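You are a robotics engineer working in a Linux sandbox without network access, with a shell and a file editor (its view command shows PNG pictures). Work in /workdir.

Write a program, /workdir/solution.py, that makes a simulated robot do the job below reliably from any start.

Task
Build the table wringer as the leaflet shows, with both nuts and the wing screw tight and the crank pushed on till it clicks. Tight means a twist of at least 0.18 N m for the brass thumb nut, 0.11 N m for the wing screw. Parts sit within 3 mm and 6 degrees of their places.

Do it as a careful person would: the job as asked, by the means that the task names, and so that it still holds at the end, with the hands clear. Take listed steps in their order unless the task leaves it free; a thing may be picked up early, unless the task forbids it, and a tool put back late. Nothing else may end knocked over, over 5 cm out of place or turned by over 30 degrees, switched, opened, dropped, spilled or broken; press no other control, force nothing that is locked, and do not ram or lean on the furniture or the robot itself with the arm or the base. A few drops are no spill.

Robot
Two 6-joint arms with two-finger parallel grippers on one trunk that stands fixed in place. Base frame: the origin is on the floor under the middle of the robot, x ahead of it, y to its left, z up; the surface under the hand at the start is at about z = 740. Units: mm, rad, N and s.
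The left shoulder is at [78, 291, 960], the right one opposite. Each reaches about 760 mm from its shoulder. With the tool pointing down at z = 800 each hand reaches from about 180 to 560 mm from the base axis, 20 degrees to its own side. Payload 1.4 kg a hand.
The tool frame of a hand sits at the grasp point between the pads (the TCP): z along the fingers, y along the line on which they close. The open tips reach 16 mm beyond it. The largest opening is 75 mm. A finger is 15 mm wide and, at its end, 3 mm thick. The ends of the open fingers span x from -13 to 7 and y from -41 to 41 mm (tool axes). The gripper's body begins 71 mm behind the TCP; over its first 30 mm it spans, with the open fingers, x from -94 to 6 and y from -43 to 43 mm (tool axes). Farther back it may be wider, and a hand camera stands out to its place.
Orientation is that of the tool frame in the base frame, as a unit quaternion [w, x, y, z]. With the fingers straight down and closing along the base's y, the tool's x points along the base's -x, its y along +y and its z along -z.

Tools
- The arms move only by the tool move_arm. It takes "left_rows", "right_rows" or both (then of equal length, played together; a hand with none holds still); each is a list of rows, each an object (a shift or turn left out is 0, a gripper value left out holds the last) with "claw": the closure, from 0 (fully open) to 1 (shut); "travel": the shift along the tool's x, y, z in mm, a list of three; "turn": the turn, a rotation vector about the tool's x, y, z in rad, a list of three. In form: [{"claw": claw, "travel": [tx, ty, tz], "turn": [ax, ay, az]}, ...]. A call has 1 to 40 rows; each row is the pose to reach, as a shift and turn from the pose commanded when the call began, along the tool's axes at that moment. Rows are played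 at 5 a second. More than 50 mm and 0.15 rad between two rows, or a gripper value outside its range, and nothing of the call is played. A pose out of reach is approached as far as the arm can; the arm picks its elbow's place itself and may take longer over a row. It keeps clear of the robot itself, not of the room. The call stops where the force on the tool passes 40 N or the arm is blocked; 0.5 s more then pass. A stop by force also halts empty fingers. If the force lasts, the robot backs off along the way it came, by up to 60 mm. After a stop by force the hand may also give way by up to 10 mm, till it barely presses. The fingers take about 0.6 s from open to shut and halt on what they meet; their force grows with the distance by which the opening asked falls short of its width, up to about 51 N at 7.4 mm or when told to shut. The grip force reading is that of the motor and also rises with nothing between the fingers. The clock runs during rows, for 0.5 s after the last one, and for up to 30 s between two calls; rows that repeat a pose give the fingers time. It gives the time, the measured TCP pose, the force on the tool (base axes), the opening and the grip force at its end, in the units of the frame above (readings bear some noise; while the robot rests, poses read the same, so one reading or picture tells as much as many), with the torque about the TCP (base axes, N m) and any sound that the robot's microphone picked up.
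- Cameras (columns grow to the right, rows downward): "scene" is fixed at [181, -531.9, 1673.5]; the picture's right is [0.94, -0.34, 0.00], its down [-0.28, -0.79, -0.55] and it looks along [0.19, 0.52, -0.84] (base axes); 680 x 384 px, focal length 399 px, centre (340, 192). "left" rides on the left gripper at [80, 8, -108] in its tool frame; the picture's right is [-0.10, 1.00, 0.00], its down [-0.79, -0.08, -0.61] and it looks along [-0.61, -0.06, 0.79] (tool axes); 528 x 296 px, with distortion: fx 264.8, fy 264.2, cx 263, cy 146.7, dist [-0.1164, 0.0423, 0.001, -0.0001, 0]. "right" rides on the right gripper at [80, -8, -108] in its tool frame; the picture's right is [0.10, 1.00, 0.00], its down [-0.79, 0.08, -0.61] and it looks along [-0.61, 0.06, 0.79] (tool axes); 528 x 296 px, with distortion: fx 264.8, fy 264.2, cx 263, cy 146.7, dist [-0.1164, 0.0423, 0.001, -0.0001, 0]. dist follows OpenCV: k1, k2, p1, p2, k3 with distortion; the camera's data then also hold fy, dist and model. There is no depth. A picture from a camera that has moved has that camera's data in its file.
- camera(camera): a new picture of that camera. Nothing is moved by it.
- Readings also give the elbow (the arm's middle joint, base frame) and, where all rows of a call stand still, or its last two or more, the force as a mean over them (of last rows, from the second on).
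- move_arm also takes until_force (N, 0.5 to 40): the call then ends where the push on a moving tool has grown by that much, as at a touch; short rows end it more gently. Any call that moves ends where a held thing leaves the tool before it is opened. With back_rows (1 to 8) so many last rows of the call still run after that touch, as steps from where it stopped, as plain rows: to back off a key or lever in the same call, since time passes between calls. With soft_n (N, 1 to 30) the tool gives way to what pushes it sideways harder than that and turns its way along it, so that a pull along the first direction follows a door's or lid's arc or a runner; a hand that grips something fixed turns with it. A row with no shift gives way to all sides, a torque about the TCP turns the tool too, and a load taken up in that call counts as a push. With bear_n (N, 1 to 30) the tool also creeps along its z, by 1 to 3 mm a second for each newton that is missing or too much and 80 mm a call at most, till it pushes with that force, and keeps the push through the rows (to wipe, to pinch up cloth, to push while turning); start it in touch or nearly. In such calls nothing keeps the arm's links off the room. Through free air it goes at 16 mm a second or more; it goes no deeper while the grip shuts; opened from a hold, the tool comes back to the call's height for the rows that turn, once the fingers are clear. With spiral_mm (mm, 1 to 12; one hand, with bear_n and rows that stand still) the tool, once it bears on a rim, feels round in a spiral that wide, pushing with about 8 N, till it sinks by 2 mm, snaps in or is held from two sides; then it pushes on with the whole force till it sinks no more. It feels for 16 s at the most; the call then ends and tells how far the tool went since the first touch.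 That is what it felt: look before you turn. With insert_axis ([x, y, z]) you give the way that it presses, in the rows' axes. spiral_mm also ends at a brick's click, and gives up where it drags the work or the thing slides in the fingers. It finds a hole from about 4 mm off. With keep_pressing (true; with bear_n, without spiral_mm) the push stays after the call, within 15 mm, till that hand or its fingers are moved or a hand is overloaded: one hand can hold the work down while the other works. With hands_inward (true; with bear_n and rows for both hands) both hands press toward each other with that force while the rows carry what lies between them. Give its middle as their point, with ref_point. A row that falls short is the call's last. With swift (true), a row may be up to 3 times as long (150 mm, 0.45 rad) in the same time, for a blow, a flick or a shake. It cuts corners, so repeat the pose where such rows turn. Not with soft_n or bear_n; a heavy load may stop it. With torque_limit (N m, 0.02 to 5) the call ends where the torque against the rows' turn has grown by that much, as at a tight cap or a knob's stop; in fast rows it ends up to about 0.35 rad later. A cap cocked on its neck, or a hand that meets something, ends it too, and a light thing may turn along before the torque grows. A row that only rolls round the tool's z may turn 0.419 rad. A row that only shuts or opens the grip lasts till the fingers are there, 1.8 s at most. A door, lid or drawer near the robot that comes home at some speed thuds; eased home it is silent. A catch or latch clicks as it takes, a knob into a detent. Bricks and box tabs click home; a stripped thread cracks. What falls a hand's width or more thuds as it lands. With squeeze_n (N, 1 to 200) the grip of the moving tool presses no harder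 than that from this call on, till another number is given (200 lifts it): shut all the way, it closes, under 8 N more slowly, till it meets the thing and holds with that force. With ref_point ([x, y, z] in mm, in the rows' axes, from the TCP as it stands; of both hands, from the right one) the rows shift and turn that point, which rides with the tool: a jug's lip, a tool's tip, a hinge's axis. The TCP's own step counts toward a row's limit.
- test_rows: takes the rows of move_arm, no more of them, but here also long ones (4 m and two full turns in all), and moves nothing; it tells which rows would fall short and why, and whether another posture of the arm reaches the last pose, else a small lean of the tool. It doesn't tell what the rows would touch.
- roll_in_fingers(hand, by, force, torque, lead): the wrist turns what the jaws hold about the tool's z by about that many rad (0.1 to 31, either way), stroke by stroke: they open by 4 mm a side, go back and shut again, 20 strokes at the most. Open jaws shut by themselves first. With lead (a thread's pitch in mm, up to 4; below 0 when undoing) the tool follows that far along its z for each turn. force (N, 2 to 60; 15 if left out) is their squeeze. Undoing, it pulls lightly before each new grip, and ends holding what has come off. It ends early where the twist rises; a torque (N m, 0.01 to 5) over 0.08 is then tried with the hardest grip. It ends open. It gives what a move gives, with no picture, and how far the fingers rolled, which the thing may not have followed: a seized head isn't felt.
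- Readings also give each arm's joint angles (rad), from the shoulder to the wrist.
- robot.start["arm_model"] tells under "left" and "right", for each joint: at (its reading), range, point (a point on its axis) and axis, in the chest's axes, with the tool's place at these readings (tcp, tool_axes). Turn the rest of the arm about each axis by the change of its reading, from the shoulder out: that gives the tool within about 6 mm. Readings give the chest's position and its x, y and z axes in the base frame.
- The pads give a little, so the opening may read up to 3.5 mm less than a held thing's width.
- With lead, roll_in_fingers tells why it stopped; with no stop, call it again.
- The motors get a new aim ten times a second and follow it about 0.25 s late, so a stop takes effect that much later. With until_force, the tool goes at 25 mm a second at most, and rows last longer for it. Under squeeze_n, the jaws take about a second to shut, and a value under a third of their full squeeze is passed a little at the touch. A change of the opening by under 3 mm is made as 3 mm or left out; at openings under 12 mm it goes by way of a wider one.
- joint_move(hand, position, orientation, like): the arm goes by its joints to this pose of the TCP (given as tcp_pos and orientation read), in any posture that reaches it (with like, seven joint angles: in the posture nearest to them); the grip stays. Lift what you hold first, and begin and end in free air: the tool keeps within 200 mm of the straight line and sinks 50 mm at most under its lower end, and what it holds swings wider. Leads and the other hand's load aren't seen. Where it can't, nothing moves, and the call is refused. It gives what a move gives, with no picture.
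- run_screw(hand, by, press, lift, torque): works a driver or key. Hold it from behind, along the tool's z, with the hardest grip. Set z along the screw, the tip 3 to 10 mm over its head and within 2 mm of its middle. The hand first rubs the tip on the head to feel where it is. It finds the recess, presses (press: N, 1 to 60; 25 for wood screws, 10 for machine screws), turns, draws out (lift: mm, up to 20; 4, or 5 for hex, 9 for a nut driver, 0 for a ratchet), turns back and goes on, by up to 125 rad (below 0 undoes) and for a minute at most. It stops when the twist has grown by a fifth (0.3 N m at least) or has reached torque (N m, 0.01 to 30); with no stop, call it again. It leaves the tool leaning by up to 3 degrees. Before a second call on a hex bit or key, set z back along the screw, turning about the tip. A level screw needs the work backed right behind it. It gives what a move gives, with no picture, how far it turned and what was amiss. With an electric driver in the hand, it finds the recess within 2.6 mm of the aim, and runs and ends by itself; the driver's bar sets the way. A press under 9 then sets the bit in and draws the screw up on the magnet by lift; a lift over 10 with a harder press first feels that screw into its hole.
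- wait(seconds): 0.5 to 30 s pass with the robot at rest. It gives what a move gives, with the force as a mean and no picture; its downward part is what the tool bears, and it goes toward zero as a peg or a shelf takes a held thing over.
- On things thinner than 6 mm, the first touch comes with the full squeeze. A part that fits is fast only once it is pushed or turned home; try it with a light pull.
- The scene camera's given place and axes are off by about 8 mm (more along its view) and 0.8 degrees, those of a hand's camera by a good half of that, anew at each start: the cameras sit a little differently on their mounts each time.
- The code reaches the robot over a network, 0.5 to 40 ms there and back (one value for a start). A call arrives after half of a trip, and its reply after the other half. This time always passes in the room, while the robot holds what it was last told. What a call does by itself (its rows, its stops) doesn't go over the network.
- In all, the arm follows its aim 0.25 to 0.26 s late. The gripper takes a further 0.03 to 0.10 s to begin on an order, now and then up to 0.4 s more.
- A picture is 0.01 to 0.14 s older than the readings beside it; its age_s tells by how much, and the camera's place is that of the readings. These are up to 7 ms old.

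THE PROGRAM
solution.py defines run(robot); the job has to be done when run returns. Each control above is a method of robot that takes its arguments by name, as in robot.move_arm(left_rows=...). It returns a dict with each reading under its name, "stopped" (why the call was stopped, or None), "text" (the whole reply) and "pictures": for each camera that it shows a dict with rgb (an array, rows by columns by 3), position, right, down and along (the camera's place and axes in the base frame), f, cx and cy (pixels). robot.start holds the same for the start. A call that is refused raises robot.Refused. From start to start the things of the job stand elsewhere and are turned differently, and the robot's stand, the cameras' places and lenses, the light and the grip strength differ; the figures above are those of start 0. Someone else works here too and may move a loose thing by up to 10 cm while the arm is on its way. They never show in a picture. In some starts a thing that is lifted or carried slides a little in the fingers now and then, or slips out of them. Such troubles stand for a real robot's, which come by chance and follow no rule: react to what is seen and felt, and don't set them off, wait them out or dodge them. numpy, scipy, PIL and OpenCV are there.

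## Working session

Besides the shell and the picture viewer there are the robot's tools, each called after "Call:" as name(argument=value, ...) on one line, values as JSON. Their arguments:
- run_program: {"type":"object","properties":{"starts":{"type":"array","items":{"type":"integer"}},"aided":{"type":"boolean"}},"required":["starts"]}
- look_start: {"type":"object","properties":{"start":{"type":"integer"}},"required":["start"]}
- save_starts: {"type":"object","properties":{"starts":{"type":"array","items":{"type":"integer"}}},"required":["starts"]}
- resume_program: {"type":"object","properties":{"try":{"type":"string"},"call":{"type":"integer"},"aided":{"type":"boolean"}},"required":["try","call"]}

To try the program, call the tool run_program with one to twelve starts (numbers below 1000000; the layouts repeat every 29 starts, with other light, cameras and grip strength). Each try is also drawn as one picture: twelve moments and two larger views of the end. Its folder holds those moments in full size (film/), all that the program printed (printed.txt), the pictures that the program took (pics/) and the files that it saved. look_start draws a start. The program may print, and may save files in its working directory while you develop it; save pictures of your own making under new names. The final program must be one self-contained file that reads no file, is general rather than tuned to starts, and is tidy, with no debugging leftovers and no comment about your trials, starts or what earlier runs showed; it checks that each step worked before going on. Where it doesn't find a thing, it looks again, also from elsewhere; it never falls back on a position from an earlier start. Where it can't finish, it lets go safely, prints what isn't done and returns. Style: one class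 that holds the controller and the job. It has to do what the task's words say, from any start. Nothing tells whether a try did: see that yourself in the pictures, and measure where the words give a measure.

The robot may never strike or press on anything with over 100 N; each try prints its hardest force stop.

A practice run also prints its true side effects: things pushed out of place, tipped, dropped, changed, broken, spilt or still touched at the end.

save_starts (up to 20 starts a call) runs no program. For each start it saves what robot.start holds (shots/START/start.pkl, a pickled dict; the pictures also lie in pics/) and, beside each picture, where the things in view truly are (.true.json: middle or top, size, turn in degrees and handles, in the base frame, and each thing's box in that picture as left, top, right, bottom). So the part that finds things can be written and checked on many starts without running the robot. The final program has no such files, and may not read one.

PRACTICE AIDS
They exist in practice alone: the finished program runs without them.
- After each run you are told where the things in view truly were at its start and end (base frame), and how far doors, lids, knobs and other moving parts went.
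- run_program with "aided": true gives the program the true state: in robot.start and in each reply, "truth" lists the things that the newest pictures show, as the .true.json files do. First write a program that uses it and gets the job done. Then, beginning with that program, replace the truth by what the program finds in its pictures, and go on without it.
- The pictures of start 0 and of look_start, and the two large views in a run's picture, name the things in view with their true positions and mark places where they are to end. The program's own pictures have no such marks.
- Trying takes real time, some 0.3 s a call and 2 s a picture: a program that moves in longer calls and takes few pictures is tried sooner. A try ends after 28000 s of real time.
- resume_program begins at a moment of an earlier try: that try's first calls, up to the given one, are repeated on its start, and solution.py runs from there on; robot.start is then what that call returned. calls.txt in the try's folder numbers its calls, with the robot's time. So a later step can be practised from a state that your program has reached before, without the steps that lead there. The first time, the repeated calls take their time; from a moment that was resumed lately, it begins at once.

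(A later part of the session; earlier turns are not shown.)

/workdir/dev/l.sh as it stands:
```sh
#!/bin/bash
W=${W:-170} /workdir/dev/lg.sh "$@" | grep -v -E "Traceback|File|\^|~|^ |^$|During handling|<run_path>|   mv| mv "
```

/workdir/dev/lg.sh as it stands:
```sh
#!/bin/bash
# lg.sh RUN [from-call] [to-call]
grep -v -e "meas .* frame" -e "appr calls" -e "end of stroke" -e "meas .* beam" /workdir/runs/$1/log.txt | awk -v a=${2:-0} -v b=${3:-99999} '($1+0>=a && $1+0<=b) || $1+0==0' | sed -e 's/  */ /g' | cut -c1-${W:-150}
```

```bash
cd /workdir && cat src/h_find.py src/k_survey.py
```

```text
    # -- finding things by their colours and shapes ---------------------------------------------

    def on_level(self, pic, pixels, z):
        """The points at height z that pixels show."""
        eye = self.eye(pic)
        rays = ray(pic, pixels) @ eye[:3, :3].T
        return eye[:3, 3] + rays * (z - eye[2, 3]) / np.minimum(rays[..., 2:], -1e-3)

    def free_pixels(self, pic, but=None):
        """The pixels that neither the hand nor a known thing explains."""
        if pic.odds is None:
            coarse = np.stack(np.meshgrid(*(np.arange(4, n, 8) for n in pic.size)), -1)
            points = self.on_level(pic, coarse, TABLE)
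            inside = (abs(points[..., 0] - 470) < 230) & (abs(points[..., 1]) < 560)
            ground = cv2.resize(inside.astype("u1"), tuple(pic.size), interpolation=cv2.INTER_NEAREST)
            pic.odds = colour_odds(pic, (ground > 0) & ~pic.hidden)
        taken = np.zeros(pic.hidden.shape, "u1")
        for model, T in self.occluders(pic, but):
            if but is None or (model is not SHAPES["cradle"] and norm(apply(T, model.middle)) < norm(
                    apply(inv(self.eye(pic)) @ but.pose, but.model.middle)) + 30):
                image, origin = paint(pic, model, T)
                taken |= cut_out((image >= 0).astype("u1"), -origin, taken.shape)
        return (~pic.hidden & (cv2.dilate(taken, np.ones((3, 3))) == 0)).astype("f4")

    def slide(self, pic, free, kind, poses, window):
        """The best of some poses, moved along the table to where the thing's colours are."""
        model, eye = SHAPES[kind], self.eye(pic)
        matches = [match_colours(pic, free, model, inv(eye) @ pose, window) for pose in poses]
        best = int(np.argmax([m.gain for m in matches]))
        match, middle = matches[best], apply(poses[best], model.middle)
        target = self.on_level(pic, project(pic, apply(match.T, model.middle)), middle[2])
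        match.pose = shift(target - middle) @ poses[best]
        return match

    def guesses(self, pic, free, kind, lying, tried):
        """Poses at which a thing of this kind may lie, from the patches of its colour."""
        model, folds, eye = SHAPES[kind], folds_of(kind, lying), self.eye(pic)
        middle = apply(lying, model.middle)
        stuff = "hole" if kind == "collar" else model.stuffs[0]
        mask = ((pic.odds["pit" if kind == "collar" else stuff] > 0.3) & (free > 0)).astype("u1")
        if kind != "collar":
            mask = cv2.morphologyEx(mask, cv2.MORPH_CLOSE, np.ones((3, 3)))
        _, _, stats, centres = cv2.connectedComponentsWithStats(mask)
        for area, centre in zip(stats[1:, cv2.CC_STAT_AREA], centres[1:]):
            point = self.on_level(pic, centre, TABLE + 0.6 * middle[2])
            if area < 6 or not (110 < point[0] < 900 and abs(point[1]) < 760):
                continue
            place = shift(point[0], point[1], TABLE)
            image, _ = paint(pic, model, inv(eye) @ place @ shift(-middle * (1, 1, 0)) @ lying)
            ratio = area / max((model.stuffs[image] == stuff).sum(), 1)
            if not 0.2 < ratio < (8 if kind == "collar" else 3) or any(
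                    norm(point[:2] - old) < 0.35 * model.radius for old in tried):
                continue
            step = np.clip(10 / model.radius, 10 * DEG, 20 * DEG)
            yaws = np.arange(0, 2 * np.pi / folds - 0.01, step) if folds else np.zeros(1)
            scale = pic.focal[0] / norm(point - eye[:3, 3])
            match = self.slide(pic, free, kind, place @ spin("z", yaws) @ shift(-middle * (1, 1, 0))
                               @ lying, int(0.6 * model.radius * scale) + 3)
            for turns in ((-0.5, 0, 0.5), (-0.25, 0, 0.25)) if folds else ():
                poses = about(apply(match.pose, model.middle), spin("z", np.multiply(turns, step)))
                match = self.slide(pic, free, kind, poses @ match.pose, 6)
            if match.colour > (0 if kind == "collar" else 0.25) and match.sight > 0.3:
                if match.sight > 0.85:
                    tried.append(point[:2])
                yield match.pose

    def judge(self, kind, pose, views):
        """How well a thing at this pose agrees with all pictures, and a bettered pose."""
        model, merits, weights, poses = SHAPES[kind], [], [], []
        for pic, free in views:
            back = inv(self.eye(pic))
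            middle = apply(back @ pose, model.middle)
            if middle[2] < 50 or (abs(project(pic, middle) - pic.centre) > pic.centre + 60).any():
                continue
            scale = pic.focal[0] / norm(middle)
            match = self.slide(pic, free, kind, [pose], int(8 * scale) + 2)
            if match.sight < (0.7 if model.radius < 40 else 0.3):
                continue
            R = pose[:3, :3]
            spread = model.slack.copy()
            spread[:3, :3] += R.T @ np.diag([9, 9, 0.5]) @ R
            spread[3:, 3:] += R.T @ np.diag([3e-5, 3e-5, 0.01]) @ R
            fit = fit_edges(pic, model, back @ match.pose, spread, self.occluders(pic, None),
                            reaches=(2.5,) if model.radius < 40 else (5, 2.5))
            merits.append(fit.share + 0.3 * min(match.colour + 0.6 * (kind == "collar"), 1.3))
            weights.append((scale * match.sight) ** 3)
            turn = yaw_of(inv(back) @ fit.T @ inv(pose))
            centre = apply(inv(back) @ fit.T, model.middle)
            poses.append(shift((centre - apply(pose, model.middle)) * (1, 1, 0))
                         @ about(apply(pose, model.middle), spin("z", turn)) @ pose)
        if not merits:
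            return 0, pose
        best = np.argmax(np.multiply(merits, weights))
        return (np.dot(merits, weights) + 0.6 * 0.03) / (sum(weights) + 0.03), poses[best]

    def rests(self, kind):
        """The ways in which a thing that is looked for may lie; the rollers come in their cradle."""
        rests = [LYING.get(kind, np.eye(4))]
        if kind in SUPPORTS:
            rests.append(shift(0, 0, SUPPORTS[kind][1]) @ rests[0])
        if any(thing.lost for thing in self.all_of(kind)):
            return rests + FALLEN.get(kind, [])
        return rests[1:] if "roller" in kind else rests[:1]

    def has_place(self, kind, pose, found):
        """Whether a thing can lie at a pose, for all that is known of the other things."""
        middle = apply(pose, SHAPES[kind].middle)
        support, height = SUPPORTS.get(kind, (None, 0))
        if self.table is not None and apply_planes(self.table, middle) > 0:
            return False
        for other, T in found + [(t.kind, t.pose) for t in self.things if not (t.hand or t.lost)]:
            if other == support:
                over = distance(SHAPES[other], apply(inv(T), [(*middle[:2], TABLE + 4)]))[0] < 2
                if over != (pose[2, 3] - TABLE - LYING.get(kind, np.eye(4))[2, 3] > height / 2):
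                    return False
            elif (distance(SHAPES[other], apply(inv(T), [middle]))[0] < 7
                  or (other == kind and norm(middle - apply(T, SHAPES[kind].middle)) < 25)):
                return False
        return True

    def find(self, wanted, pics, thorough):
        """Looks for things ({kind: number}) in pictures; gives (kind, pose) of those it finds."""
        views = [(pic, self.free_pixels(pic)) for pic in pics]
        rated = []
        for kind in wanted:
            tried, judged = [], []
            for pose in [pose for view, lying in product(views, self.rests(kind))
                         for pose in self.guesses(*view, kind, lying, [] if thorough else tried)]:
                if not any(self.same(kind, pose, old, 6, 0.15) for old in judged):
                    judged.append(pose)
                    merit, pose = self.judge(kind, pose, views)
                    rated.append((merit - 0.15 * (kind in RIGHTING and pose[2, 2] < 0.7), pose, kind))
        found = []
        for merit, pose, kind in sorted(rated, key=lambda r: -r[0]):
            if (merit > (0.85 if SHAPES[kind].radius < 60 else 0.7) and self.has_place(kind, pose, found)
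                    and sum(k == kind for k, _ in found) < wanted[kind]):
                found.append((kind, pose))
        return found

    @staticmethod
    def same(kind, A, B, mm, rad):
        folds = folds_of(kind, A)
        turn = wrap(yaw_of(A @ inv(B)), 2 * np.pi / folds) if folds else 0
        return norm(A[:3, 3] - B[:3, 3]) < mm and abs(turn) + norm((A - B)[2, :3]) < rad

    def fit_askew(self, pic, thing):
        """Fits a long thing that may have come to lean on another; tells whether that worked."""
        back, others = inv(self.eye(pic)), self.occluders(pic, thing)
        x, y, turn = grid(np.arange(-48, 49, 16), np.arange(-48, 49, 16), (0, -0.25, 0.25))
        starts = shift(x, y, 6) @ about(apply(thing.pose, thing.model.middle), spin("z", turn)) @ thing.pose
        fits = [fit_edges(pic, thing.model, back @ start, np.diag([100] * 3 + [0.02] * 3), others,
                          reaches=(10, 6, 4, 2.5)) for start in starts]
        best = max(fits, key=lambda fit: (fit.share - 0.6) * fit.count)
        pose, lying = inv(back) @ best.T, LYING.get(thing.kind, np.eye(4))
        low = apply(pose, thing.model.corners)[:, 2].min() - TABLE
        if best.share > 0.8 and best.count > 50 and -8 < low < 45:
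            for guess in (flat(*pose[:2, 3], yaw_of(pose)) @ lying, pose):
                thing.pose = guess
                self.doubt(thing, 4, 0.04)
                if self.measure(pic, thing, least=best.share - 0.1).good:
                    return True
        return False

    def locate(self, pic, thing, least=0.55, insist=False):
        """Measures a thing; where its place in the picture is unsure, its colours lead the way."""
        expected, H = self.expect(pic, thing)
        middle = apply(expected, thing.model.middle)
        if middle[2] < 30 or not in_view(pic, apply(expected, thing.model.points[::5])).any():
            return Record(good=False, count=0, share=0)
        sigma = np.sqrt(np.trace(H[:3] @ self.cov @ H[:3].T)) * pic.focal[0] / norm(middle)
        start = None
        if sigma > 3:
            free, start = self.free_pixels(pic, thing), expected
            for window in (int(min(2.5 * sigma, 70)), 6):
                start = match_colours(pic, free, thing.model, start, window).T
        fit = self.measure(pic, thing, start, least)
        if not fit.good and fit.count and insist:
            x, y, turn = grid(*[np.arange(-9, 9.1, 1.5)] * 2, np.arange(-6, 6.1, 2) / thing.model.radius)
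            motions = inv(thing.pose) @ shift(x, y, 0) @ about(thing.pose[:3, 3], spin("z", turn))
            spread = np.diag([1] * 3 + [1e-4] * 3) + thing.model.slack
            start = seek(pic, thing.model, expected, motions @ thing.pose, spread,
                         self.occluders(pic, thing)).T
            self.loosen(thing, 3, 2 / thing.model.radius)
            fit = self.measure(pic, thing, start, least - 0.13)
        return fit

    # -- looking round --------------------------------------------------------------------------

    def learn_cameras(self):
        """Finds how each camera sits on its hand, from pictures of the fingers."""
        rows = {}
        for hand in HANDS:
            goal = pointing(hand, *VIEWS[0])
            steps = untwist(inv(self.order[hand]) @ between(self.order[hand], goal, 12))
            rows[hand + "_rows"] = [{"travel": v[:3].tolist(), "turn": v[3:].tolist()} for v in steps]
            self.order[hand] = goal
        self.call("move_arm", **rows)
        shots = {hand: [] for hand in HANDS}
        for opening in (50, 25, 5):
            rows = [{"claw": 1 - opening / OPEN}] * 2
            self.call("move_arm", left_rows=rows, right_rows=rows)
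            for hand in HANDS:
                pic = picture(self.robot.camera(camera=hand)["pictures"][hand])
                shots[hand].append((pic, self.width(hand), inv(self.reading(hand)) @ pic.given))
                self.opening[hand] = opening
        for hand in HANDS:
            given = np.array([shot[2] for shot in shots[hand]])
            self.given[hand] = given[0] @ twist(np.median(untwist(inv(given[0]) @ given), 0))
            self.mount[hand] = fit_mount(hand, [shot[:2] for shot in shots[hand]])[0]
            self.lens[hand] = shots[hand][0][0]

    def survey(self):
        """Finds the frame and all the other things."""
        pics = []
        for aside in (0, -45):
            for hand in HANDS:
                for x, y, *rest in VIEWS:
                    self.go(hand, pointing(hand, x, y + aside, *rest))
                    pics.append(self.look(hand))
                self.go(hand, PARKED[hand])
            if self.find_frame(pics):
                break
        else:
            raise Setback("the frame is not to be seen")
        self.find_leaflet(pics)
        self.collect(pics)
        self.comb(np.exp(-((CELLS[:, 1] - self.frame.pose[1, 3] + 100) / 520) ** 4), pics, 14)
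        self.table = np.array([self.table_edge(pics, side * DEG) for side in (90, 180, 270)])

    def table_edge(self, pics, side):
        """The first straight step in colour beyond the things on one side, as a plane."""
        corners = np.concatenate([apply(t.pose, t.model.corners) for t in self.things])
        turns = spin("z", side + np.arange(-4, 5) * DEG)
        local = apply(inv(turns), corners[corners[:, 0] < 650])
        out = local[..., 0].max(1)[:, None] + np.arange(-16, 320, 4)
        lengthwise = np.linspace(local[4, :, 1].min(), local[4, :, 1].max(), 16)
        points = np.stack(np.broadcast_arrays(out[..., None], lengthwise, TABLE), -1)
        steps = []
        for pic in pics:
            seen = apply(inv(self.eye(pic)) @ turns[:, None], points)
            tone = np.log(sample(pic.rgb, project(pic, seen)) + 8)
            tone[~in_view(pic, seen)] = np.nan
            steps.append(tone[:, 4:] - tone[:, :-4])
        steps = np.ma.masked_invalid(np.concatenate(steps, 2))
        size = np.ma.median(abs(steps).max(-1), 2).filled(0) * (steps.count(2)[..., 0] > 8)
        first = np.argmax(size.max(0) > 0.22)
        size = (size * (size > 0.22))[:, first:first + 14]
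        k, far = np.unravel_index(size.argmax(), size.shape)
        return np.r_[turns[k, :2, 0], 12 - out[k, first + far + 2]]

    def frame_guesses(self, pics):
        """The places at which the frame may stand, the best first, each with its picture."""
        found = []
        for pic in pics:
            for pose in self.guesses(pic, self.free_pixels(pic), "frame", np.eye(4), []):
                fit = fit_edges(pic, SHAPES["frame"], inv(self.eye(pic)) @ pose,
                                np.diag([225] * 3 + [0.0025, 0.0025, 0.01]), reaches=(8, 5, 3, 2.5))
                found.append(((fit.share - 0.7) * fit.count, pose, pic))
        return sorted((f for f in found if f[0] > 0), key=lambda f: -f[0])

    def find_frame(self, pics):
        """Takes in the frame; tells whether the pictures show it."""
        found = self.frame_guesses(pics)
        if not found:
            return False
        self.frame = self.add_thing("frame", found[0][1], (25, 0.12))
        left = list({id(pic): pic for pic in [f[2] for f in found] + pics}.values())
        for rounds in range(2):
            left = [pic for pic in left if not self.locate(pic, self.frame, 0.65).good]
            self.face(self.frame, pics)
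        return True

    def find_leaflet(self, pics):
        """The leaflet leans behind the things, facing the robot; its white face gives it away."""
        x, y = grid(np.arange(540, 900, 10), np.arange(-450, 560, 14))
        up, across = grid(np.r_[-0.12, -0.05, 0.03:1:0.13, 1.08], np.r_[-250, -224, -200:201:40, 224, 250])
        signs = np.where((abs(up - 0.5) < 0.5) & (abs(across) < 211), 1, -1)
        poses, votes = flat(x, y, 0), 0
        for pic in pics:
            white = self.free_pixels(pic) * ((pic.odds["paper"] > 0.3) - np.float32(0.25))
            seen = apply(inv(self.eye(pic)) @ poses, np.c_[150 * up, across, 5 + 260 * up])
            votes += (sample(white, project(pic, seen)) * in_view(pic, seen)) @ signs
        leaflet = self.add_thing("leaflet", poses[votes.argmax()], (10, 0.05))
        for pic in pics:
            self.measure(pic, leaflet, least=0.6)

    def face(self, thing, pics):
        """Turns a thing end for end if the pictures agree better with that."""
        poses, votes = thing.pose @ HALF_TURNS, np.zeros(2)
        for pic, k in product(pics, (0, 1)):
            fit = fit_edges(pic, thing.model, inv(self.eye(pic)) @ poses[k],
                            np.diag([1] * 3 + [1e-4] * 3), self.occluders(pic, thing), reaches=(2.5,))
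            if fit.count:
                telling = abs(distance(thing.model, apply(HALF_TURNS[1], fit.edges.points))) > 2
                votes[k] += (fit.edges.found - 0.5) @ (fit.edges.weights * telling)
        thing.pose, thing.unsure = poses[votes.argmax()], np.ptp(votes) < 12

    def tell_ends(self, roller):
        """Takes more pictures till it is plain at which end of a roller its long shaft is."""
        ends, pics = apply(roller.pose, [(126, 0, 0), (-126, 0, 0)]), []
        while roller.unsure and len(pics) < 4:
            pics.append(self.look_at(ends))
            self.anchor(pics[-1])
            self.locate(pics[-1], roller)
            self.face(roller, pics)
        roller.unsure = False

    def missing(self, groups=GROUPS):
        counts = {kind: count - sum(t.kind == kind and not t.lost for t in self.things)
                  for group in groups for kind, count in group.items()}
        return {kind: count for kind, count in counts.items() if count > 0}

    def collect(self, pics):
        """Takes in those of the missing things that these pictures show."""
        for thorough, group in product((False, True) if len(pics) > 2 else (True,), GROUPS):
            wanted = self.missing([group])
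            for kind, pose in self.find(wanted, pics, thorough) if wanted else ():
                known = next((t for t in self.things if t.kind == kind and t.lost), None)
                thing = known or self.add_thing(kind, pose)
                thing.pose, thing.lost, thing.seat = pose, False, None
                self.doubt(thing, 6, 0.08)
                fits = [self.locate(pic, thing, 0.7).good for pic in pics]
                if known and thing.model.radius > 60 and not any(fits):
                    thing.lost = not self.fit_askew(pics[-1], thing)
                if kind == "wooden roller":
                    self.face(thing, pics)
        rollers = [t for t in self.things if "roller" in t.kind]
        if len(rollers) == 2 and not self.all_of("cradle"):
            x, y, _ = (rollers[0].pose[:3, 3] + rollers[1].pose[:3, 3]) / 2
            cradle = self.add_thing("cradle", flat(x, y, yaw_of(rollers[0].pose)), (4, 0.03))
            for pic in pics:
                self.locate(pic, cradle, 0.6)
            for roller in rollers:
                x, y, z = apply(inv(cradle.pose), roller.pose[:3, 3])
                turn = np.pi * (abs(yaw_of(inv(cradle.pose) @ roller.pose)) > 1.5)
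                roller.pose = cradle.pose @ shift(x, 41 * np.sign(y), z) @ spin("z", turn)
                self.doubt(roller, 2, 0.02)

    def all_of(self, kind):
        return [thing for thing in self.things if thing.kind == kind]

    def sight(self, hand, eyes, points, exact=True):
        """How closely cameras at these poses see each of some points; 0 where it is hidden."""
        lens = self.lens[hand]
        lens.hidden = hand_mask(lens, self.mount[hand], self.opening[hand])
        seen = apply(inv(eyes), points)
        inner = (abs(project(lens, seen) - lens.centre) < lens.centre - 22).all(-1)
        steep = np.clip((eyes[:, 2:3, 3] - points[:, 2]) / norm(seen) / 0.7, 0.2, 1)
        near = (np.minimum(260 / norm(seen), 1.3) * steep) ** 2 * (in_view(lens, seen) & inner)
        screens = [(SHELF, np.eye(4))] + [(thing.model, inv(thing.pose)) for thing in self.things
                                          if not (thing.hand or thing.lost) and thing.model.radius > 60]
        for (eye, row), (model, back) in product(zip(eyes, near), screens) if exact else ():
            if row.any():
                start, shown = apply(back, eye[:3, 3]), np.flatnonzero(row)
                rays = apply(back, points[shown]) - start
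                row[shown] *= (1 - cast(model, start, rays)[0]) * norm(rays) < 3
        return near

    def viewpoint(self, points, weights, hands=HANDS):
        """The hand and the pose from which some points are seen best."""
        best, count = (0, None, None), 500
        for hand in hands:
            targets = points[self.random.choice(len(points), count, p=weights / weights.sum())]
            yaw, tilt, lean, away = self.random.uniform((-2, -0.3, -0.4, 190), (2, 0.9, 0.4, 380),
                                                        (count, 4)).T
            heading = np.arctan2(*(targets - shoulder(hand))[:, 1::-1].T)
            turns = (spin("z", heading) @ spin("y", -tilt) @ spin("x", lean) @ spin("z", yaw) @ DOWN)
            line = self.mount[hand][:3, 3] + np.outer(away, (-0.42, 0, 0.91))
            tools = shift(targets) @ turns @ shift(-line)
            tools = tools[self.reach(hand, tools) > 0.12]
            effort = 1 + norm(tools[:, :3, 3] - self.tool(hand)[:3, 3]) / 1500
            sights = self.sight(hand, tools @ self.mount[hand], points, False)
            effort /= 1 + sights.all(1)
            merit = sights @ weights / effort
            order = np.argsort(-merit)[:60]
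            if len(order):
                order = order[self.clearance(hand, tools[order], self.opening[hand], alone=True) > 22][:16]
            for k in order:
                merit = self.sight(hand, tools[[k]] @ self.mount[hand], points)[0] @ weights / effort[k]
                best = max(best, (merit, hand, tools[k]), key=lambda b: b[0])
        return best[1:]

    def look_at(self, points, hands=HANDS):
        """Takes a picture of some points from a good place."""
        for _ in range(5):
            hand, tool = self.viewpoint(points, np.ones(len(points)), hands)
            if hand:
                self.travel(hand, tool, 5)
                return self.look(hand)
        raise Setback("no camera can be brought to where it is needed")

    def comb(self, weights, pics, tries):
        """Takes more pictures of the likely cells of the table till no part is missing."""
        def discount(pic):
            weights[:] *= np.exp(-2.5 * self.sight(pic.hand, self.eye(pic)[None], CELLS)[0])

        weights *= self.gaps(CELLS[None])[0] > 8
        for pic in pics:
            discount(pic)
        for _ in range(tries):
            if not self.missing():
                return
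            hand, tool = self.viewpoint(CELLS, weights)
            if hand:
                with suppress(Setback):
                    self.travel(hand, tool, 5)
                pics = [self.look(hand)]
                self.anchor(pics[0])
                discount(pics[0])
                for kind, pose in self.find(self.missing(), pics, True):
                    with suppress(Setback):
                        pics[1:] = [self.look_at(apply(pose, SHAPES[kind].points))]
                        self.anchor(pics[1])
                    self.collect(pics)

    def anchor(self, pic, least=0.6):
        """Corrects the arm's errors by the frame and its beam; tells whether either shows."""
        marks = [self.frame] + [thing for thing in self.all_of("beam") if thing.seat]
        fits = [self.locate(pic, thing, least) for thing in marks]
        if not any(fit.good for fit in fits) and sum(fit.count for fit in fits) > 60:
            self.shake(pic.hand, 0.6 * DEG)
            fits = [self.locate(pic, thing, least + 0.05) for thing in marks]
        return any(fit.good for fit in fits)

    def misplaced(self, pic):
        """Whether much of the frame should show in a picture, and does not."""
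        fit = self.measure(pic, self.frame)
        return fit.count > 120 and fit.share < 0.45
```

```bash
cd /workdir && cat src/j_plan.py; W=190 dev/l.sh 051_start299 | grep -n "board" | head -40
```

```text
    # -- choosing grips, and ways to bring a part from one place to another ---------------------

    @staticmethod
    def resting(thing, pose, cost=0.0):
        """A place from which a thing is lifted, or on which it is set down."""
        poses = pose @ ALIKE.get(thing.kind, HALF_TURNS)
        return Record(pose=pose, poses=poses, ends=poses, cost=cost, costs=np.zeros(len(poses)),
                      way=np.outer((0, 15, 35, 55), (0, 0, 1)), slack=10, allowed=True, finesse=0, wary=False)

    def headroom(self, thing, poses):
        """The least gap round a thing that is lifted straight from each of some poses."""
        lifts = shift(0, 0, np.arange(22, 100, 22))[:, None] @ poses
        return self.gaps(apply(lifts.reshape(-1, 4, 4), skin(thing.kind, 20)), [thing]).reshape(
            len(lifts), len(poses), -1).min((0, 2))

    def source(self, thing):
        """The place where a thing is now: in the frame, on the table, or there under another."""
        place = self.resting(thing, thing.pose)
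        if thing.seat:
            rise = np.linspace(0, thing.seat.free - self.height(thing), 6)
            place.way, place.slack = np.outer(rise, self.frame.pose[:3, :3] @ thing.seat.axis), 6
        elif self.headroom(thing, thing.pose[None])[0] < 1:
            length, heading = grid(np.arange(20, 141, 20), np.arange(12) * 30 * DEG)
            asides = np.c_[length * np.cos(heading), length * np.sin(heading), 0 * length + 6]
            way = apply(shift(asides[:, None] * np.linspace(0.2, 1, 5)[:, None]).reshape(-1, 4, 4)
                        @ thing.pose, skin(thing.kind, 20))
            room = self.gaps(way, [thing]).reshape(len(asides), -1).min(1)
            best = np.argmax(np.minimum(room, 3) + np.minimum(
                self.headroom(thing, shift(asides) @ thing.pose), 12) / 2 - length / 100)
            place.way = np.r_[np.outer((0, 0.3), asides[best]), asides[best] + place.way]
        elif min(norm((thing.pose[:3, 3] - shoulder(hand))[:2]) for hand in HANDS) > 560:
            place.way = place.way[:3]
        return place

    def seating(self, spot, wary=False):
        """The place of a part in the frame; a wary hand also seeks a good view of the frame."""
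        pose, axis = self.frame.pose @ spot.pose, self.frame.pose[:3, :3] @ spot.axis
        swings = np.arange(-90, 91, 10) * DEG
        turns = {"screw": ANY_TURN, "crank": spin("x", swings)}.get(
            spot.kind, ALIKE.get(spot.kind, HALF_TURNS))
        k, drop, slant = grid(range(len(turns)), spot.drops, spot.slants)
        poses = shift(np.outer(drop, axis)) @ pose @ spin("x", slant) @ turns[k]
        costs = 4 * swings[k] ** 2 if spot.kind == "crank" else drop / 45 + 15 * abs(slant - spot.slants[0])
        way = np.outer(np.linspace(0, spot.free, int(spot.free / 18) + 2), axis)
        allowed = abs(GRIPS["screw"].tilts) <= 50 if spot.kind == "screw" else True
        return Record(pose=pose, poses=poses, ends=pose @ turns[k], cost=0.0, costs=costs, way=way,
                      slack=6, allowed=allowed, finesse=5, wary=wary and spot.kind != "crank")

    @staticmethod
    def backed(tools, mm):
        """Tool poses drawn back upward, as far as that is square to the fingers' closing."""
        across = tools[..., :3, 1]
        return shift(mm * unit((0, 0, 1) - across * across[..., 2:])) @ tools

    def raised(self, hand, tool, mm):
        """A tool pose drawn back upward; where the arm can't keep its attitude, it leans outward."""
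        tool = self.backed(tool, mm)
        tips = apply(tool, (0, 0, 16))
        axis = np.cross(unit((tips - shoulder(hand)) * (1, 1, 0)), (0, 0, 1))
        leaning = about(tips, twist(np.outer(np.arange(0, 36, 5) * DEG, np.r_[0, 0, 0, axis]))) @ tool
        return leaning[np.argmax(np.minimum(self.reach(hand, leaning), 0.05))]

    def poor_view(self, hand, tools, thing):
        """A cost for tool poses from which the camera sees little of the frame, sees it flatly, or
        can't see the thing in the fingers."""
        x, y, z = np.moveaxis(apply(inv(tools @ self.mount[hand]) @ self.frame.pose, LANDMARKS), -1, 0)
        seen = (abs(x) < z) & (abs(y) < 0.55 * z) & (y < np.maximum(abs(x) - 0.15 * z, 0))
        tilt = -np.arcsin(tools[..., 2, 0]) / DEG
        sight = apply(tools, np.linspace((0, 0, 12), self.mount[hand][:3, 3], 12)[2:])
        return (2.5 * np.maximum(1 - seen.mean(-1) / 0.35, 0) + 2.5 * (np.maximum(tilt - 5, 0) / 25) ** 2
                + 3 * (self.gaps(sight, [thing]).min(1) < 5))

    def shunned(self, hand, tools):
        """A cost for tool poses like those at which something has gone wrong before."""
        cost = np.zeros(tools.shape[:-2])
        for tool in self.mishaps[hand]:
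            miss = tools - tool
            cost += 3 * np.maximum(1 - norm(miss[..., :3, 3]) / 60 - norm(norm(miss[..., :3, :3])) / 1.2, 0)
        return cost

    def rate(self, thing, place, exact=True):
        """Finds what each grip costs at a place, for each hand, and in which of its poses."""
        grip, kept = grips_for(thing), (thing.pose, thing.hand)
        thing.pose, thing.hand = place.pose, None
        drop = norm(place.poses[:, :3, 3] - place.ends[:, :3, 3])[:, None]
        share = np.maximum(1 - drop / np.maximum(norm(place.way), 1e-6), 0)
        tools = (shift(share[..., None] * place.way) @ place.poses[:, None])[:, None] @ grip.poses[:, None]
        costs = []
        for hand in HANDS:
            ends = np.stack([tools[:, :, 0], tools[:, :, -1], self.backed(tools[:, :, 0], 35)])
            q, margin = self.posture(hand, ends)
            margin, bend = margin.min(0), q[..., 2].min(0) - FOREARM_BEND
            cost = np.where((margin > 0.01) & place.allowed, place.costs[:, None] + grip.costs / 2
                            + 2 * np.maximum(1 - margin / 0.2, 0) ** 2 + POOR * (margin < 0.04)
                            + place.finesse * np.maximum(1 - bend / 0.95, 0) ** 1.5
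                            + self.shunned(hand, tools[:, :, 0]), np.inf)
            if place.wary:
                cost[cost < np.inf] += self.poor_view(hand, tools[cost < np.inf, -2], thing)
            if exact:
                self.add_clearance(hand, thing, tools, cost, grip.width + place.slack)
            else:
                low = apply(tools[:, :, 0], hand_balls(hand, round(grip.width))[::3, :3])[..., 2].min(-1)
                cost[low < TABLE + 2] = np.inf
            costs.append(cost)
        thing.pose, thing.hand = kept
        place.rated, place.best, place.exact = np.min(costs, 1), np.argmin(costs, 1), exact
        return place

    def add_clearance(self, hand, thing, tools, cost, opening):
        """Adds a cost for lack of room, wherever that may decide between the poses of a grip."""
        done = np.zeros(cost.shape, bool)
        while True:
            best = cost.argmin(0), np.arange(cost.shape[1])
            todo = ~done[best] & np.isfinite(cost[best])
            if not todo.any():
                return
            pick = best[0][todo], best[1][todo]
            paths = np.concatenate([tools[pick], *(self.backed(tools[pick][:, :1], mm)
                                                   for mm in (15, 35))], 1)
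            gap = self.clearance(hand, paths[:, 0], opening, [thing], alone=True)
            gap[self.clearance(hand, paths[:, 0], opening, alone=True) < 1] = -FAR
            clear = gap > -0.5
            if clear.any():
                rest = self.clearance(hand, paths[clear, 1:].reshape(-1, 4, 4), opening, [thing], alone=True)
                gap[clear] = np.minimum(gap[clear], rest.reshape(clear.sum(), -1).min(1))
            cost[pick] += np.where(gap > -0.5, 3 * np.maximum(1 - gap / 7, 0) ** 2 + POOR * (gap < 1.5), np.inf)
            done[pick] = True

    def pick_cost(self, thing):
        return self.rate(thing, self.source(thing)).rated.min()

    def holds_of(self, thing, sort, hand):
        """The better rough holds of one sort that a hand has, each as its cost, the hand and its pose."""
        ground = thing.pose @ inv(LYING.get(thing.kind, np.eye(4)))
        if toppled(thing):
            ground = flat(*apply(thing.pose, thing.model.middle)[:2], yaw_of(thing.pose @ inv(lying_of(thing))))
        tools, found = ground @ sort.poses, []
        margin = self.reach(hand, np.stack([tools, self.backed(tools, 35)])).min(0)
        costs = sort.costs + 3 * np.maximum(1 - margin / 0.12, 0) ** 2 + self.shunned(hand, tools)
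        order = np.argsort(np.where(margin > 0.01, costs, np.inf))[:(margin > 0.01).sum()]
        for chunk in np.array_split(order, len(order) // 150 + 1):
            if len(chunk) and len(found) < 80:
                gaps = np.min([self.clearance(hand, self.backed(tools[chunk], mm), sort.width, alone=True)
                               for mm in (0, 15, 35)], 0)
                found += [(costs[k] + 3 * max(1 - gap / 7, 0) ** 2, hand, tools[k])
                          for k, gap in zip(chunk, gaps) if gap > 1]
        return found

    def tug_ways(self, thing, sort, hand, tool, lift):
        """The better shifts along the table that a roughly held thing has room for."""
        length, heading = grid(np.arange(30, 241, 30), np.arange(24) * 15 * DEG)
        ways = np.c_[length * np.cos(heading), length * np.sin(heading), 0 * length]
        steps = shift(ways[:, None] * np.r_[1:9, 8][:, None] / 8 + np.outer(np.arange(9) < 8, (0, 0, lift)))
        points = apply(thing.pose, skin(thing.kind, 16))
        room = self.gaps(apply(steps, points).reshape(-1, len(points), 3), [thing]).min(1).reshape(-1, 9)
        now, away = self.gaps(points[None], [thing]).min(), norm(steps[..., :3, 3])
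        good = (room > np.minimum(now - 2 + away / 10, 18)).all(1) & (room[:, -1] > 15)
        good &= apply_planes(self.table, apply(steps[:, -1], points)).max(1) < -10
        good &= self.reach(hand, steps @ tool).min(1) > 0.01
        if sort.manner == "shove":
            good &= (ways @ thing.pose[:3, :3] @ sort.way > 0.92 * length) & (length < 130)
        xy = apply(steps[:, -1] @ thing.pose, thing.model.middle)[:, :2]
        wish = np.maximum(abs(norm(xy - shoulder(hand)[:2]) - 370) - 90, 0) / 25 + length / 150 + lift / 18
        wish += np.maximum(260 - xy[:, 0], 0) / 20 - np.minimum(room[:, -1], 45) / 30
        wish += self.shunned(hand, steps[:, -1] @ tool)
        order, found = np.argsort(np.where(good, wish, np.inf))[:good.sum()], []
        for k in order:
            if len(found) < 12:
                gap = self.clearance(hand, steps[k] @ tool, sort.width, [thing], alone=True)
                if (gap > np.minimum(away[k] / 10, 6)).all():
                    found.append(Record(cost=wish[k], way=ways[k], up=np.array([0, 0, lift]),
                                        sort=sort, hand=hand, tool=tool))
        return found

    def tug_choices(self, thing):
        """The ways in which a thing can be moved by the best rough hold of each sort."""
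        for sort in () if thing.seat else TUGS.get(thing.kind, ()):
            holds, tried = [hold for hand in HANDS for hold in self.holds_of(thing, sort, hand)], []
            for cost, hand, tool in sorted(holds, key=lambda hold: hold[0]):
                if len(tried) < 5 and all(norm((tool - other)[:3, :3].ravel()) > 0.3 for other in tried):
                    tried.append(tool)
                    ways = [way for lift in ((0,) if thing.model.radius > 70 else (7, 55))
                            for way in self.tug_ways(thing, sort, hand, tool, lift)]
                    for way in ways:
                        way.cost += cost / 3
                        yield way
                    if ways:
                        break

    def handy(self, thing, soon=False):
        """Whether a hand can get hold of a thing; if it is to be soon, after one rough shift at most."""
        return np.isfinite(self.pick_cost(thing)) or any(
            not soon or np.isfinite(self.cost_there(thing, way.way)) for way in self.tug_choices(thing))

    def cost_there(self, thing, way):
        """What picking a thing up would cost once it has been shifted."""
        kept, thing.pose = thing.pose, shift(way) @ thing.pose
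        cost, thing.pose = self.pick_cost(thing), kept
        return cost

    def free_spots(self, thing, keep_clear=(), room=22, spacing=30, lying=None):
        """Poses on the table where a thing has room, with the room that it has there."""
        lying = lying_of(thing) if lying is None else lying
        folds = folds_of(thing.kind, lying)
        turns = np.arange(0, 2 * np.pi / folds - 0.01, spacing * DEG) if folds else [0]
        x, y, yaw = grid(np.arange(190, 640, spacing), np.arange(-600, 601, spacing), turns)
        poses = flat(x, y, yaw) @ shift(-apply(lying, thing.model.middle) * (1, 1, 0)) @ lying
        points = apply(lying, skin(thing.kind, 20)) * (1, 1, 0) + (0, 0, 8)
        points = apply(poses @ inv(lying), np.unique(points.round(), axis=0))
        gap = np.minimum(self.gaps(points, [thing]), 10 - apply_planes(self.table, points)).min(1)
        for frames, zone in keep_clear:
            for frame in frames:
                gap = np.minimum(gap, outside(apply(inv(frame), points), zone).min(1) - 5)
        good = gap > room
        if good.any():
            good[good] = self.headroom(thing, poses[good]) > min(room, 15)
        return poses[good], gap[good]

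    def stopovers(self, thing, room=22, spacing=30, lying=None):
        """Places on which a thing may be set down to be gripped anew."""
        poses, gap = self.free_spots(thing, (), room, spacing, lying)
        xy = apply(poses, thing.model.middle)[:, :2]
        spans = np.array([norm(xy - shoulder(hand)[:2]) for hand in HANDS])
        places, taken, toll = [], np.zeros(len(poses), bool), 0.5 if self.movable(thing) else POOR / 2
        for wish in (spans.max(0), abs(spans[0] - 330), spans.max(0), abs(spans[1] - 330)) * 3:
            if not taken.all():
                k = np.argmin(np.where(taken, np.inf, wish - 2 * np.minimum(gap, 45)))
                here = (norm(xy - xy[k]) < 1) & ~taken
                places += [self.resting(thing, pose, toll + max(22 - size, 0) / 4)
                           for pose, size in zip(poses[here], gap[here])]
                taken |= norm(xy - xy[k]) < 50
        return places

    def chain(self, thing, places):
        """The cheapest way from the first of some places to the second: its cost and its legs."""
        while True:
            rated = np.array([place.rated.ravel() + place.cost for place in places])
            legs = rated[:, None] + rated + 2
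            costs, before = dijkstra(legs.min(-1), indices=0, return_predecessors=True)
            if before[1] < 0:
                return np.inf, []
            chain = [1]
            while chain[0]:
                chain.insert(0, before[chain[0]])
            if all(places[k].exact for k in chain):
                break
            for k in chain:
                if not places[k].exact:
                    self.rate(thing, places[k])
        found = []
        for a, b in zip(chain, chain[1:]):
            side, k = np.unravel_index(legs[a, b].argmin(), places[a].rated.shape)
            found.append(Record(hand=HANDS[side], grip=grips_for(thing).poses[k], cost=legs[a, b].min(),
                                start=places[a], first=places[a].best[side, k],
                                end=places[b], last=places[b].best[side, k]))
        return costs[1], found

    def plan(self, thing, goal, direct=False):
        """The legs (hand, grip, from, to) that bring a thing to a place at the least cost."""
        places = [self.rate(thing, self.source(thing)), self.rate(thing, goal)]
        if not np.isfinite(goal.rated).any():
            raise Setback(f"the place of the {thing.kind} is out of reach")
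        cost, legs = self.chain(thing, places)
        ways, rounds = [lying_of(thing)], [(4.6 + goal.wary, 22, 30), (2 * POOR, 9, 15)]
        if toppled(thing):
            ways, rounds = ways + [np.eye(4)] + FALLEN[thing.kind][:int(thing.pose[2, 2] < -0.7)], rounds[:1]
        for enough, room, spacing in () if direct else rounds:
            if cost > enough:
                places += [self.rate(thing, place, False)
                           for way in ways for place in self.stopovers(thing, room, spacing, way)]
                cost, legs = self.chain(thing, places)
        if not legs:
            raise Setback(f"no grips lead the {thing.kind} to its place")
        return legs

9:44 55s walks 1229 (9.6, [(1, 15), (1, -50), (1, 50), (1, 25)], ['beam', 'spring', 'board', 'collar', 'block'], array([404., 202.]), -146)
19:44 55s walks 1374 (10.2, [(1, 5), (-1, -45), (-1, -25), (-1, -50)], ['spring', 'board', 'board', 'block', 'block'], array([375., 78.]), 59)
30:58 106s PLAN board right cost 2.0 tilt 10 zz 1.0>1.00 at [-0.1 0. 11. ] [270.7 32.4 740. ] -> [ 370. -300. 740.] cpu 0.1
31:63 117s meas 63 board share 0.99 n 141 sur 0 [0.5 0. 0.3] [-0. -0.1 -0.2]
33:68 124s load 68 board share 0.93 n 119 w 49.2 [-0.4 0.1 -0.9] [-0.1 -0.4 0.1]
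34:70 129s load 70 board share 0.97 n 119 w 49.2 [-0.2 0.1 -0.8] [-0.2 -0.5 0.1]
35:75 136s meas 75 board share 0.97 n 141 sur 1 [-0.5 -2.1 -0.3] [0. 0.1 0.6]
36:75 136s PLAN board right cost 2.0 tilt 10 zz 1.0>1.00 at [-0.1 0. 11. ] [453. -2.5 740. ] -> [ 520. -300. 740.] cpu 0.1
37:78 143s meas 78 board share 1.00 n 135 sur 1 [ 1. 0.8 -1.4] [ 0.1 0.1 -0. ]
39:83 151s load 83 board share 0.93 n 121 w 49.2 [-1.4 0.1 -0.2] [-0.1 -0.6 0.2]
40:85 154s load 85 board share 0.90 n 121 w 49.2 [-1.4 0.1 0. ] [-0.2 -0.7 0.2]
41:90 161s meas 90 board share 0.51 n 155 sur 5 BAD [ 4.8 -5. 1.7] [-0.2 -0.1 1.1]
```

```bash
cd /workdir && W=190 dev/l.sh 051_start299 | sed -n 1,60p; cat runs/051_start299/printed.txt | tail -20; ls runs/051_start299 runs/051_start299/pics | head -40
```

```text
44 55s CK survey cpu 42 rss 361
44 55s walks 89 (8.8, [(1, 10), (1, -45), (-1, -45), (-1, -30), (1, -30)], ['beam', 'spring', 'collar'], array([434., 236.]), 34)
44 55s PLAN pan left cost 2.2 tilt 20 zz 1.0>1.00 at [ 0. 48.6 13. ] [346.9 590.5 740. ] -> [433.7 235.6 762. ] cpu 0.2
44 55s PLAN pan left cost 2.2 tilt 20 zz 1.0>1.00 at [ 0. 48.6 13. ] [346.9 590.5 740. ] -> [401.2 236.3 762. ] cpu 0.2
44 55s PLAN pan left cost 2.2 tilt 20 zz 1.0>1.00 at [ 0. 48.6 13. ] [346.9 590.5 740. ] -> [436.9 218.8 762. ] cpu 0.2
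44 55s PLAN pan left cost 2.2 tilt 20 zz 1.0>1.00 at [ 0. 48.6 13. ] [346.9 590.5 740. ] -> [410.9 229.5 762. ] cpu 0.2
44 55s PLAN pan left cost 2.4 tilt 30 zz 1.0>1.00 at [ 0. 48.6 13. ] [346.9 590.5 740. ] -> [438.9 208.1 762. ] cpu 0.2
44 55s PLAN wooden roller left cost 2.4 tilt 30 zz 1.0>0.86 at [-2.5 0. -4.3] [485.2 605.5 770. ] -> [438.9 208.1 820. ] cpu 0.9
44 55s walks 1229 (9.6, [(1, 15), (1, -50), (1, 50), (1, 25)], ['beam', 'spring', 'board', 'collar', 'block'], array([404., 202.]), -146)
44 55s PLAN pan left cost 2.4 tilt 30 zz 1.0>1.00 at [ 0. 48.6 13. ] [346.9 590.5 740. ] -> [404.2 201.8 762. ] cpu 0.2
44 55s PLAN wooden roller left cost 2.4 tilt 30 zz 1.0>0.86 at [-2.5 0. -4.3] [485.2 605.5 770. ] -> [404.2 201.8 820. ] cpu 1.0
44 55s PLAN pan left cost 2.2 tilt 20 zz 1.0>1.00 at [ 0. 48.6 13. ] [346.9 590.5 740. ] -> [360.2 216.6 762. ] cpu 0.2
44 55s PLAN pan left cost 2.6 tilt 30 zz 1.0>1.00 at [ 0. 48.6 13. ] [346.9 590.5 740. ] -> [441.2 152.7 770. ] cpu 0.2
44 55s PLAN wooden roller left cost 2.4 tilt 30 zz 1.0>0.86 at [-2.5 0. -4.3] [485.2 605.5 770. ] -> [441.2 152.7 820. ] cpu 0.9
44 55s PLAN pan left cost 2.4 tilt 30 zz 1.0>1.00 at [ 0. 48.6 13. ] [346.9 590.5 740. ] -> [400.5 177.8 762. ] cpu 0.2
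44 55s PLAN wooden roller left cost 2.4 tilt 30 zz 1.0>0.86 at [-2.5 0. -4.3] [485.2 605.5 770. ] -> [400.5 177.8 820. ] cpu 0.9
44 55s PLAN pan left cost 2.4 tilt 30 zz 1.0>1.00 at [ 0. 48.6 13. ] [346.9 590.5 740. ] -> [411.1 233.8 762. ] cpu 0.2
44 55s PLAN wooden roller left cost 2.4 tilt 30 zz 1.0>0.86 at [-2.5 0. -4.3] [485.2 605.5 770. ] -> [411.1 233.8 820. ] cpu 0.8
44 55s walks 1374 (10.2, [(1, 5), (-1, -45), (-1, -25), (-1, -50)], ['spring', 'board', 'board', 'block', 'block'], array([375., 78.]), 59)
44 55s PLAN pan left cost 3.3 tilt 20 zz 1.0>1.00 at [20. 48.6 13. ] [346.9 590.5 740. ] -> [375. 77.8 762. ] cpu 0.2
44 55s PLAN wooden roller left cost 2.5 tilt 20 zz 1.0>0.86 at [18.3 0. -4.7] [485.2 605.5 770. ] -> [375. 77.8 820. ] cpu 1.1
44 55s PLAN top roller left cost 4.6 tilt 30 zz 1.0>0.91 at [-17.5 0. -4.3] [567.2 606.6 770. ] -> [375. 77.8 864. ] cpu 0.6
44 55s next_walk cpu 201
44 55s PLAN spring left cost 2.0 tilt 0 zz 1.0>1.00 at [ 0. 0. 16.] [344.7 308.4 740. ] -> [370. 390. 740.] cpu 0.0
47 90s meas 47 spring share 1.00 n 171 sur 1 [-0.2 -2.1 0.4] [-0.1 0. -0.1]
49 94s shut 11.6 [1.6, 1.1, 3.3]
51 96s load 51 spring share 1.00 n 64 w 11.6 [ 0.3 0. -0.4] [-0. 1.4 -0.3]
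53 99s load 53 spring share 1.00 n 62 w 11.6 [ 0.1 0. -0.1] [ 0. 0.7 -0.2]
58 106s meas 58 spring share 1.00 n 109 sur 1 [ 3. 0.3 -0.2] [-0. -0. -0.2]
58 106s PLAN board right cost 2.0 tilt 10 zz 1.0>1.00 at [-0.1 0. 11. ] [270.7 32.4 740. ] -> [ 370. -300. 740.] cpu 0.1
63 117s meas 63 board share 0.99 n 141 sur 0 [0.5 0. 0.3] [-0. -0.1 -0.2]
66 122s shut 49.2 [-0.6, -1.1, 3.6]
68 124s load 68 board share 0.93 n 119 w 49.2 [-0.4 0.1 -0.9] [-0.1 -0.4 0.1]
70 129s load 70 board share 0.97 n 119 w 49.2 [-0.2 0.1 -0.8] [-0.2 -0.5 0.1]
75 136s meas 75 board share 0.97 n 141 sur 1 [-0.5 -2.1 -0.3] [0. 0.1 0.6]
75 136s PLAN board right cost 2.0 tilt 10 zz 1.0>1.00 at [-0.1 0. 11. ] [453. -2.5 740. ] -> [ 520. -300. 740.] cpu 0.1
78 143s meas 78 board share 1.00 n 135 sur 1 [ 1. 0.8 -1.4] [ 0.1 0.1 -0. ]
81 149s shut 49.2 [0.0, -0.2, 2.6]
83 151s load 83 board share 0.93 n 121 w 49.2 [-1.4 0.1 -0.2] [-0.1 -0.6 0.2]
85 154s load 85 board share 0.90 n 121 w 49.2 [-1.4 0.1 0. ] [-0.2 -0.7 0.2]
90 161s meas 90 board share 0.51 n 155 sur 5 BAD [ 4.8 -5. 1.7] [-0.2 -0.1 1.1]
90 161s PLAN block right cost 2.0 tilt 10 zz 1.0>1.00 at [ 0. 0. 21.] [347.2 55.3 740. ] -> [ 370. -210. 740.] cpu 0.1
92 166s meas 92 block share 0.90 n 114 sur 1 [-0.1 -1.5 1.4] [-0.2 -0. -1. ]
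95 170s shut 24.4 [-0.7, 0.9, 2.4]
97 173s load 97 block share 0.97 n 98 w 24.4 [ 0.8 0. -0.4] [ 0. 0.4 -0.1]
99 176s load 99 block share 0.99 n 97 w 24.2 [ 0.7 0.1 -0.5] [ 0.1 0.8 -0.1]
104 183s meas 104 block share 0.98 n 121 sur 1 [1.1 0.8 0.8] [-0.1 -0. 0.2]
104 183s TUG block left pinch [553.9 135.2 740. ] way [-60. 0. 0.] z [ 24. -9. -97.] y [34. 94. 0.] reach 0.195 tip [-0.1 0.3 9.4]
108 197s meas 108 block share 0.98 n 133 sur 0 [0.7 0.5 0.5] [-0. -0. 0.5]
115 210s meas 115 block share 0.99 n 115 sur 1 [0.1 0.2 0.9] [-0.1 0. -0.1]
115 210s tugged to [496.2 137.1 740. ] 73
115 210s PLAN block left cost 2.0 tilt 10 zz 1.0>1.00 at [ 0. 0. 21.] [496.2 137.1 740. ] -> [340. 450. 740.] cpu 0.0
118 212s meas 118 block share 0.98 n 127 sur 0 [0.1 1.3 0.1] [-0. 0. 0.1]
121 217s shut 24.4 [0.5, -1.1, 3.5]
123 220s load 123 block share 0.98 n 112 w 24.4 [-0.5 -0. 0.5] [-0. 0.6 -0. ]
125 225s load 125 block share 0.96 n 111 w 24.2 [-0.2 -0. 0.6] [-0. -0.6 -0. ]
130 232s meas 130 block share 0.88 n 127 sur 1 [0.8 0.9 0.6] [ 0.1 -0.1 -0.2]
130 232s SWING 1 5 left 53.2 [103.1 0. 168.5] [-177.3 0. 31.3]
136 244s shut 54.0 [-8.9, 2.5, -0.8]
144 258s frame [493.1 256.2] 179 miss [11.1 0. 0. ] [0. 0. 0.6]
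Setback: the spring does not sit in its place.
Setback: the nut is not where it was.
Setback: not found: nut.
Setback: not found: nut.
Setback: not found: nut.
Setback: not found: nut.
Setback: not found: nut.
Setback: not found: nut.
Setback: not found: nut.
Setback: not found: nut.
Setback: not found: nut.
CRASH <run_path>.Setback: not found: nut
runs/051_start299:
calls.txt
ck0044_survey.pkl
ck0144_swing.pkl
ck0157_swing.pkl
ck0170_placed.pkl
ck0170_swing.pkl
ck0248_pan.pkl
ck0292_bearing.pkl
ck0338_bearing.pkl
ck0393_woodenroller.pkl
ck0436_toproller.pkl
ck0465_block.pkl
ck0505_block.pkl
ck0574_spring.pkl
ck0602_beam.pkl
ck0628_collar.pkl
ck0670_collar.pkl
ck1148_crash.pkl
film
film.png
log.txt
ov
pics
printed.txt
solution.py

runs/051_start299/pics:
000_left.json
000_left.png
000_right.json
000_right.png
000_scene.json
000_scene.png
003_left.json
003_left.png
004_right.json
004_right.png
007_left.json
007_left.png
```

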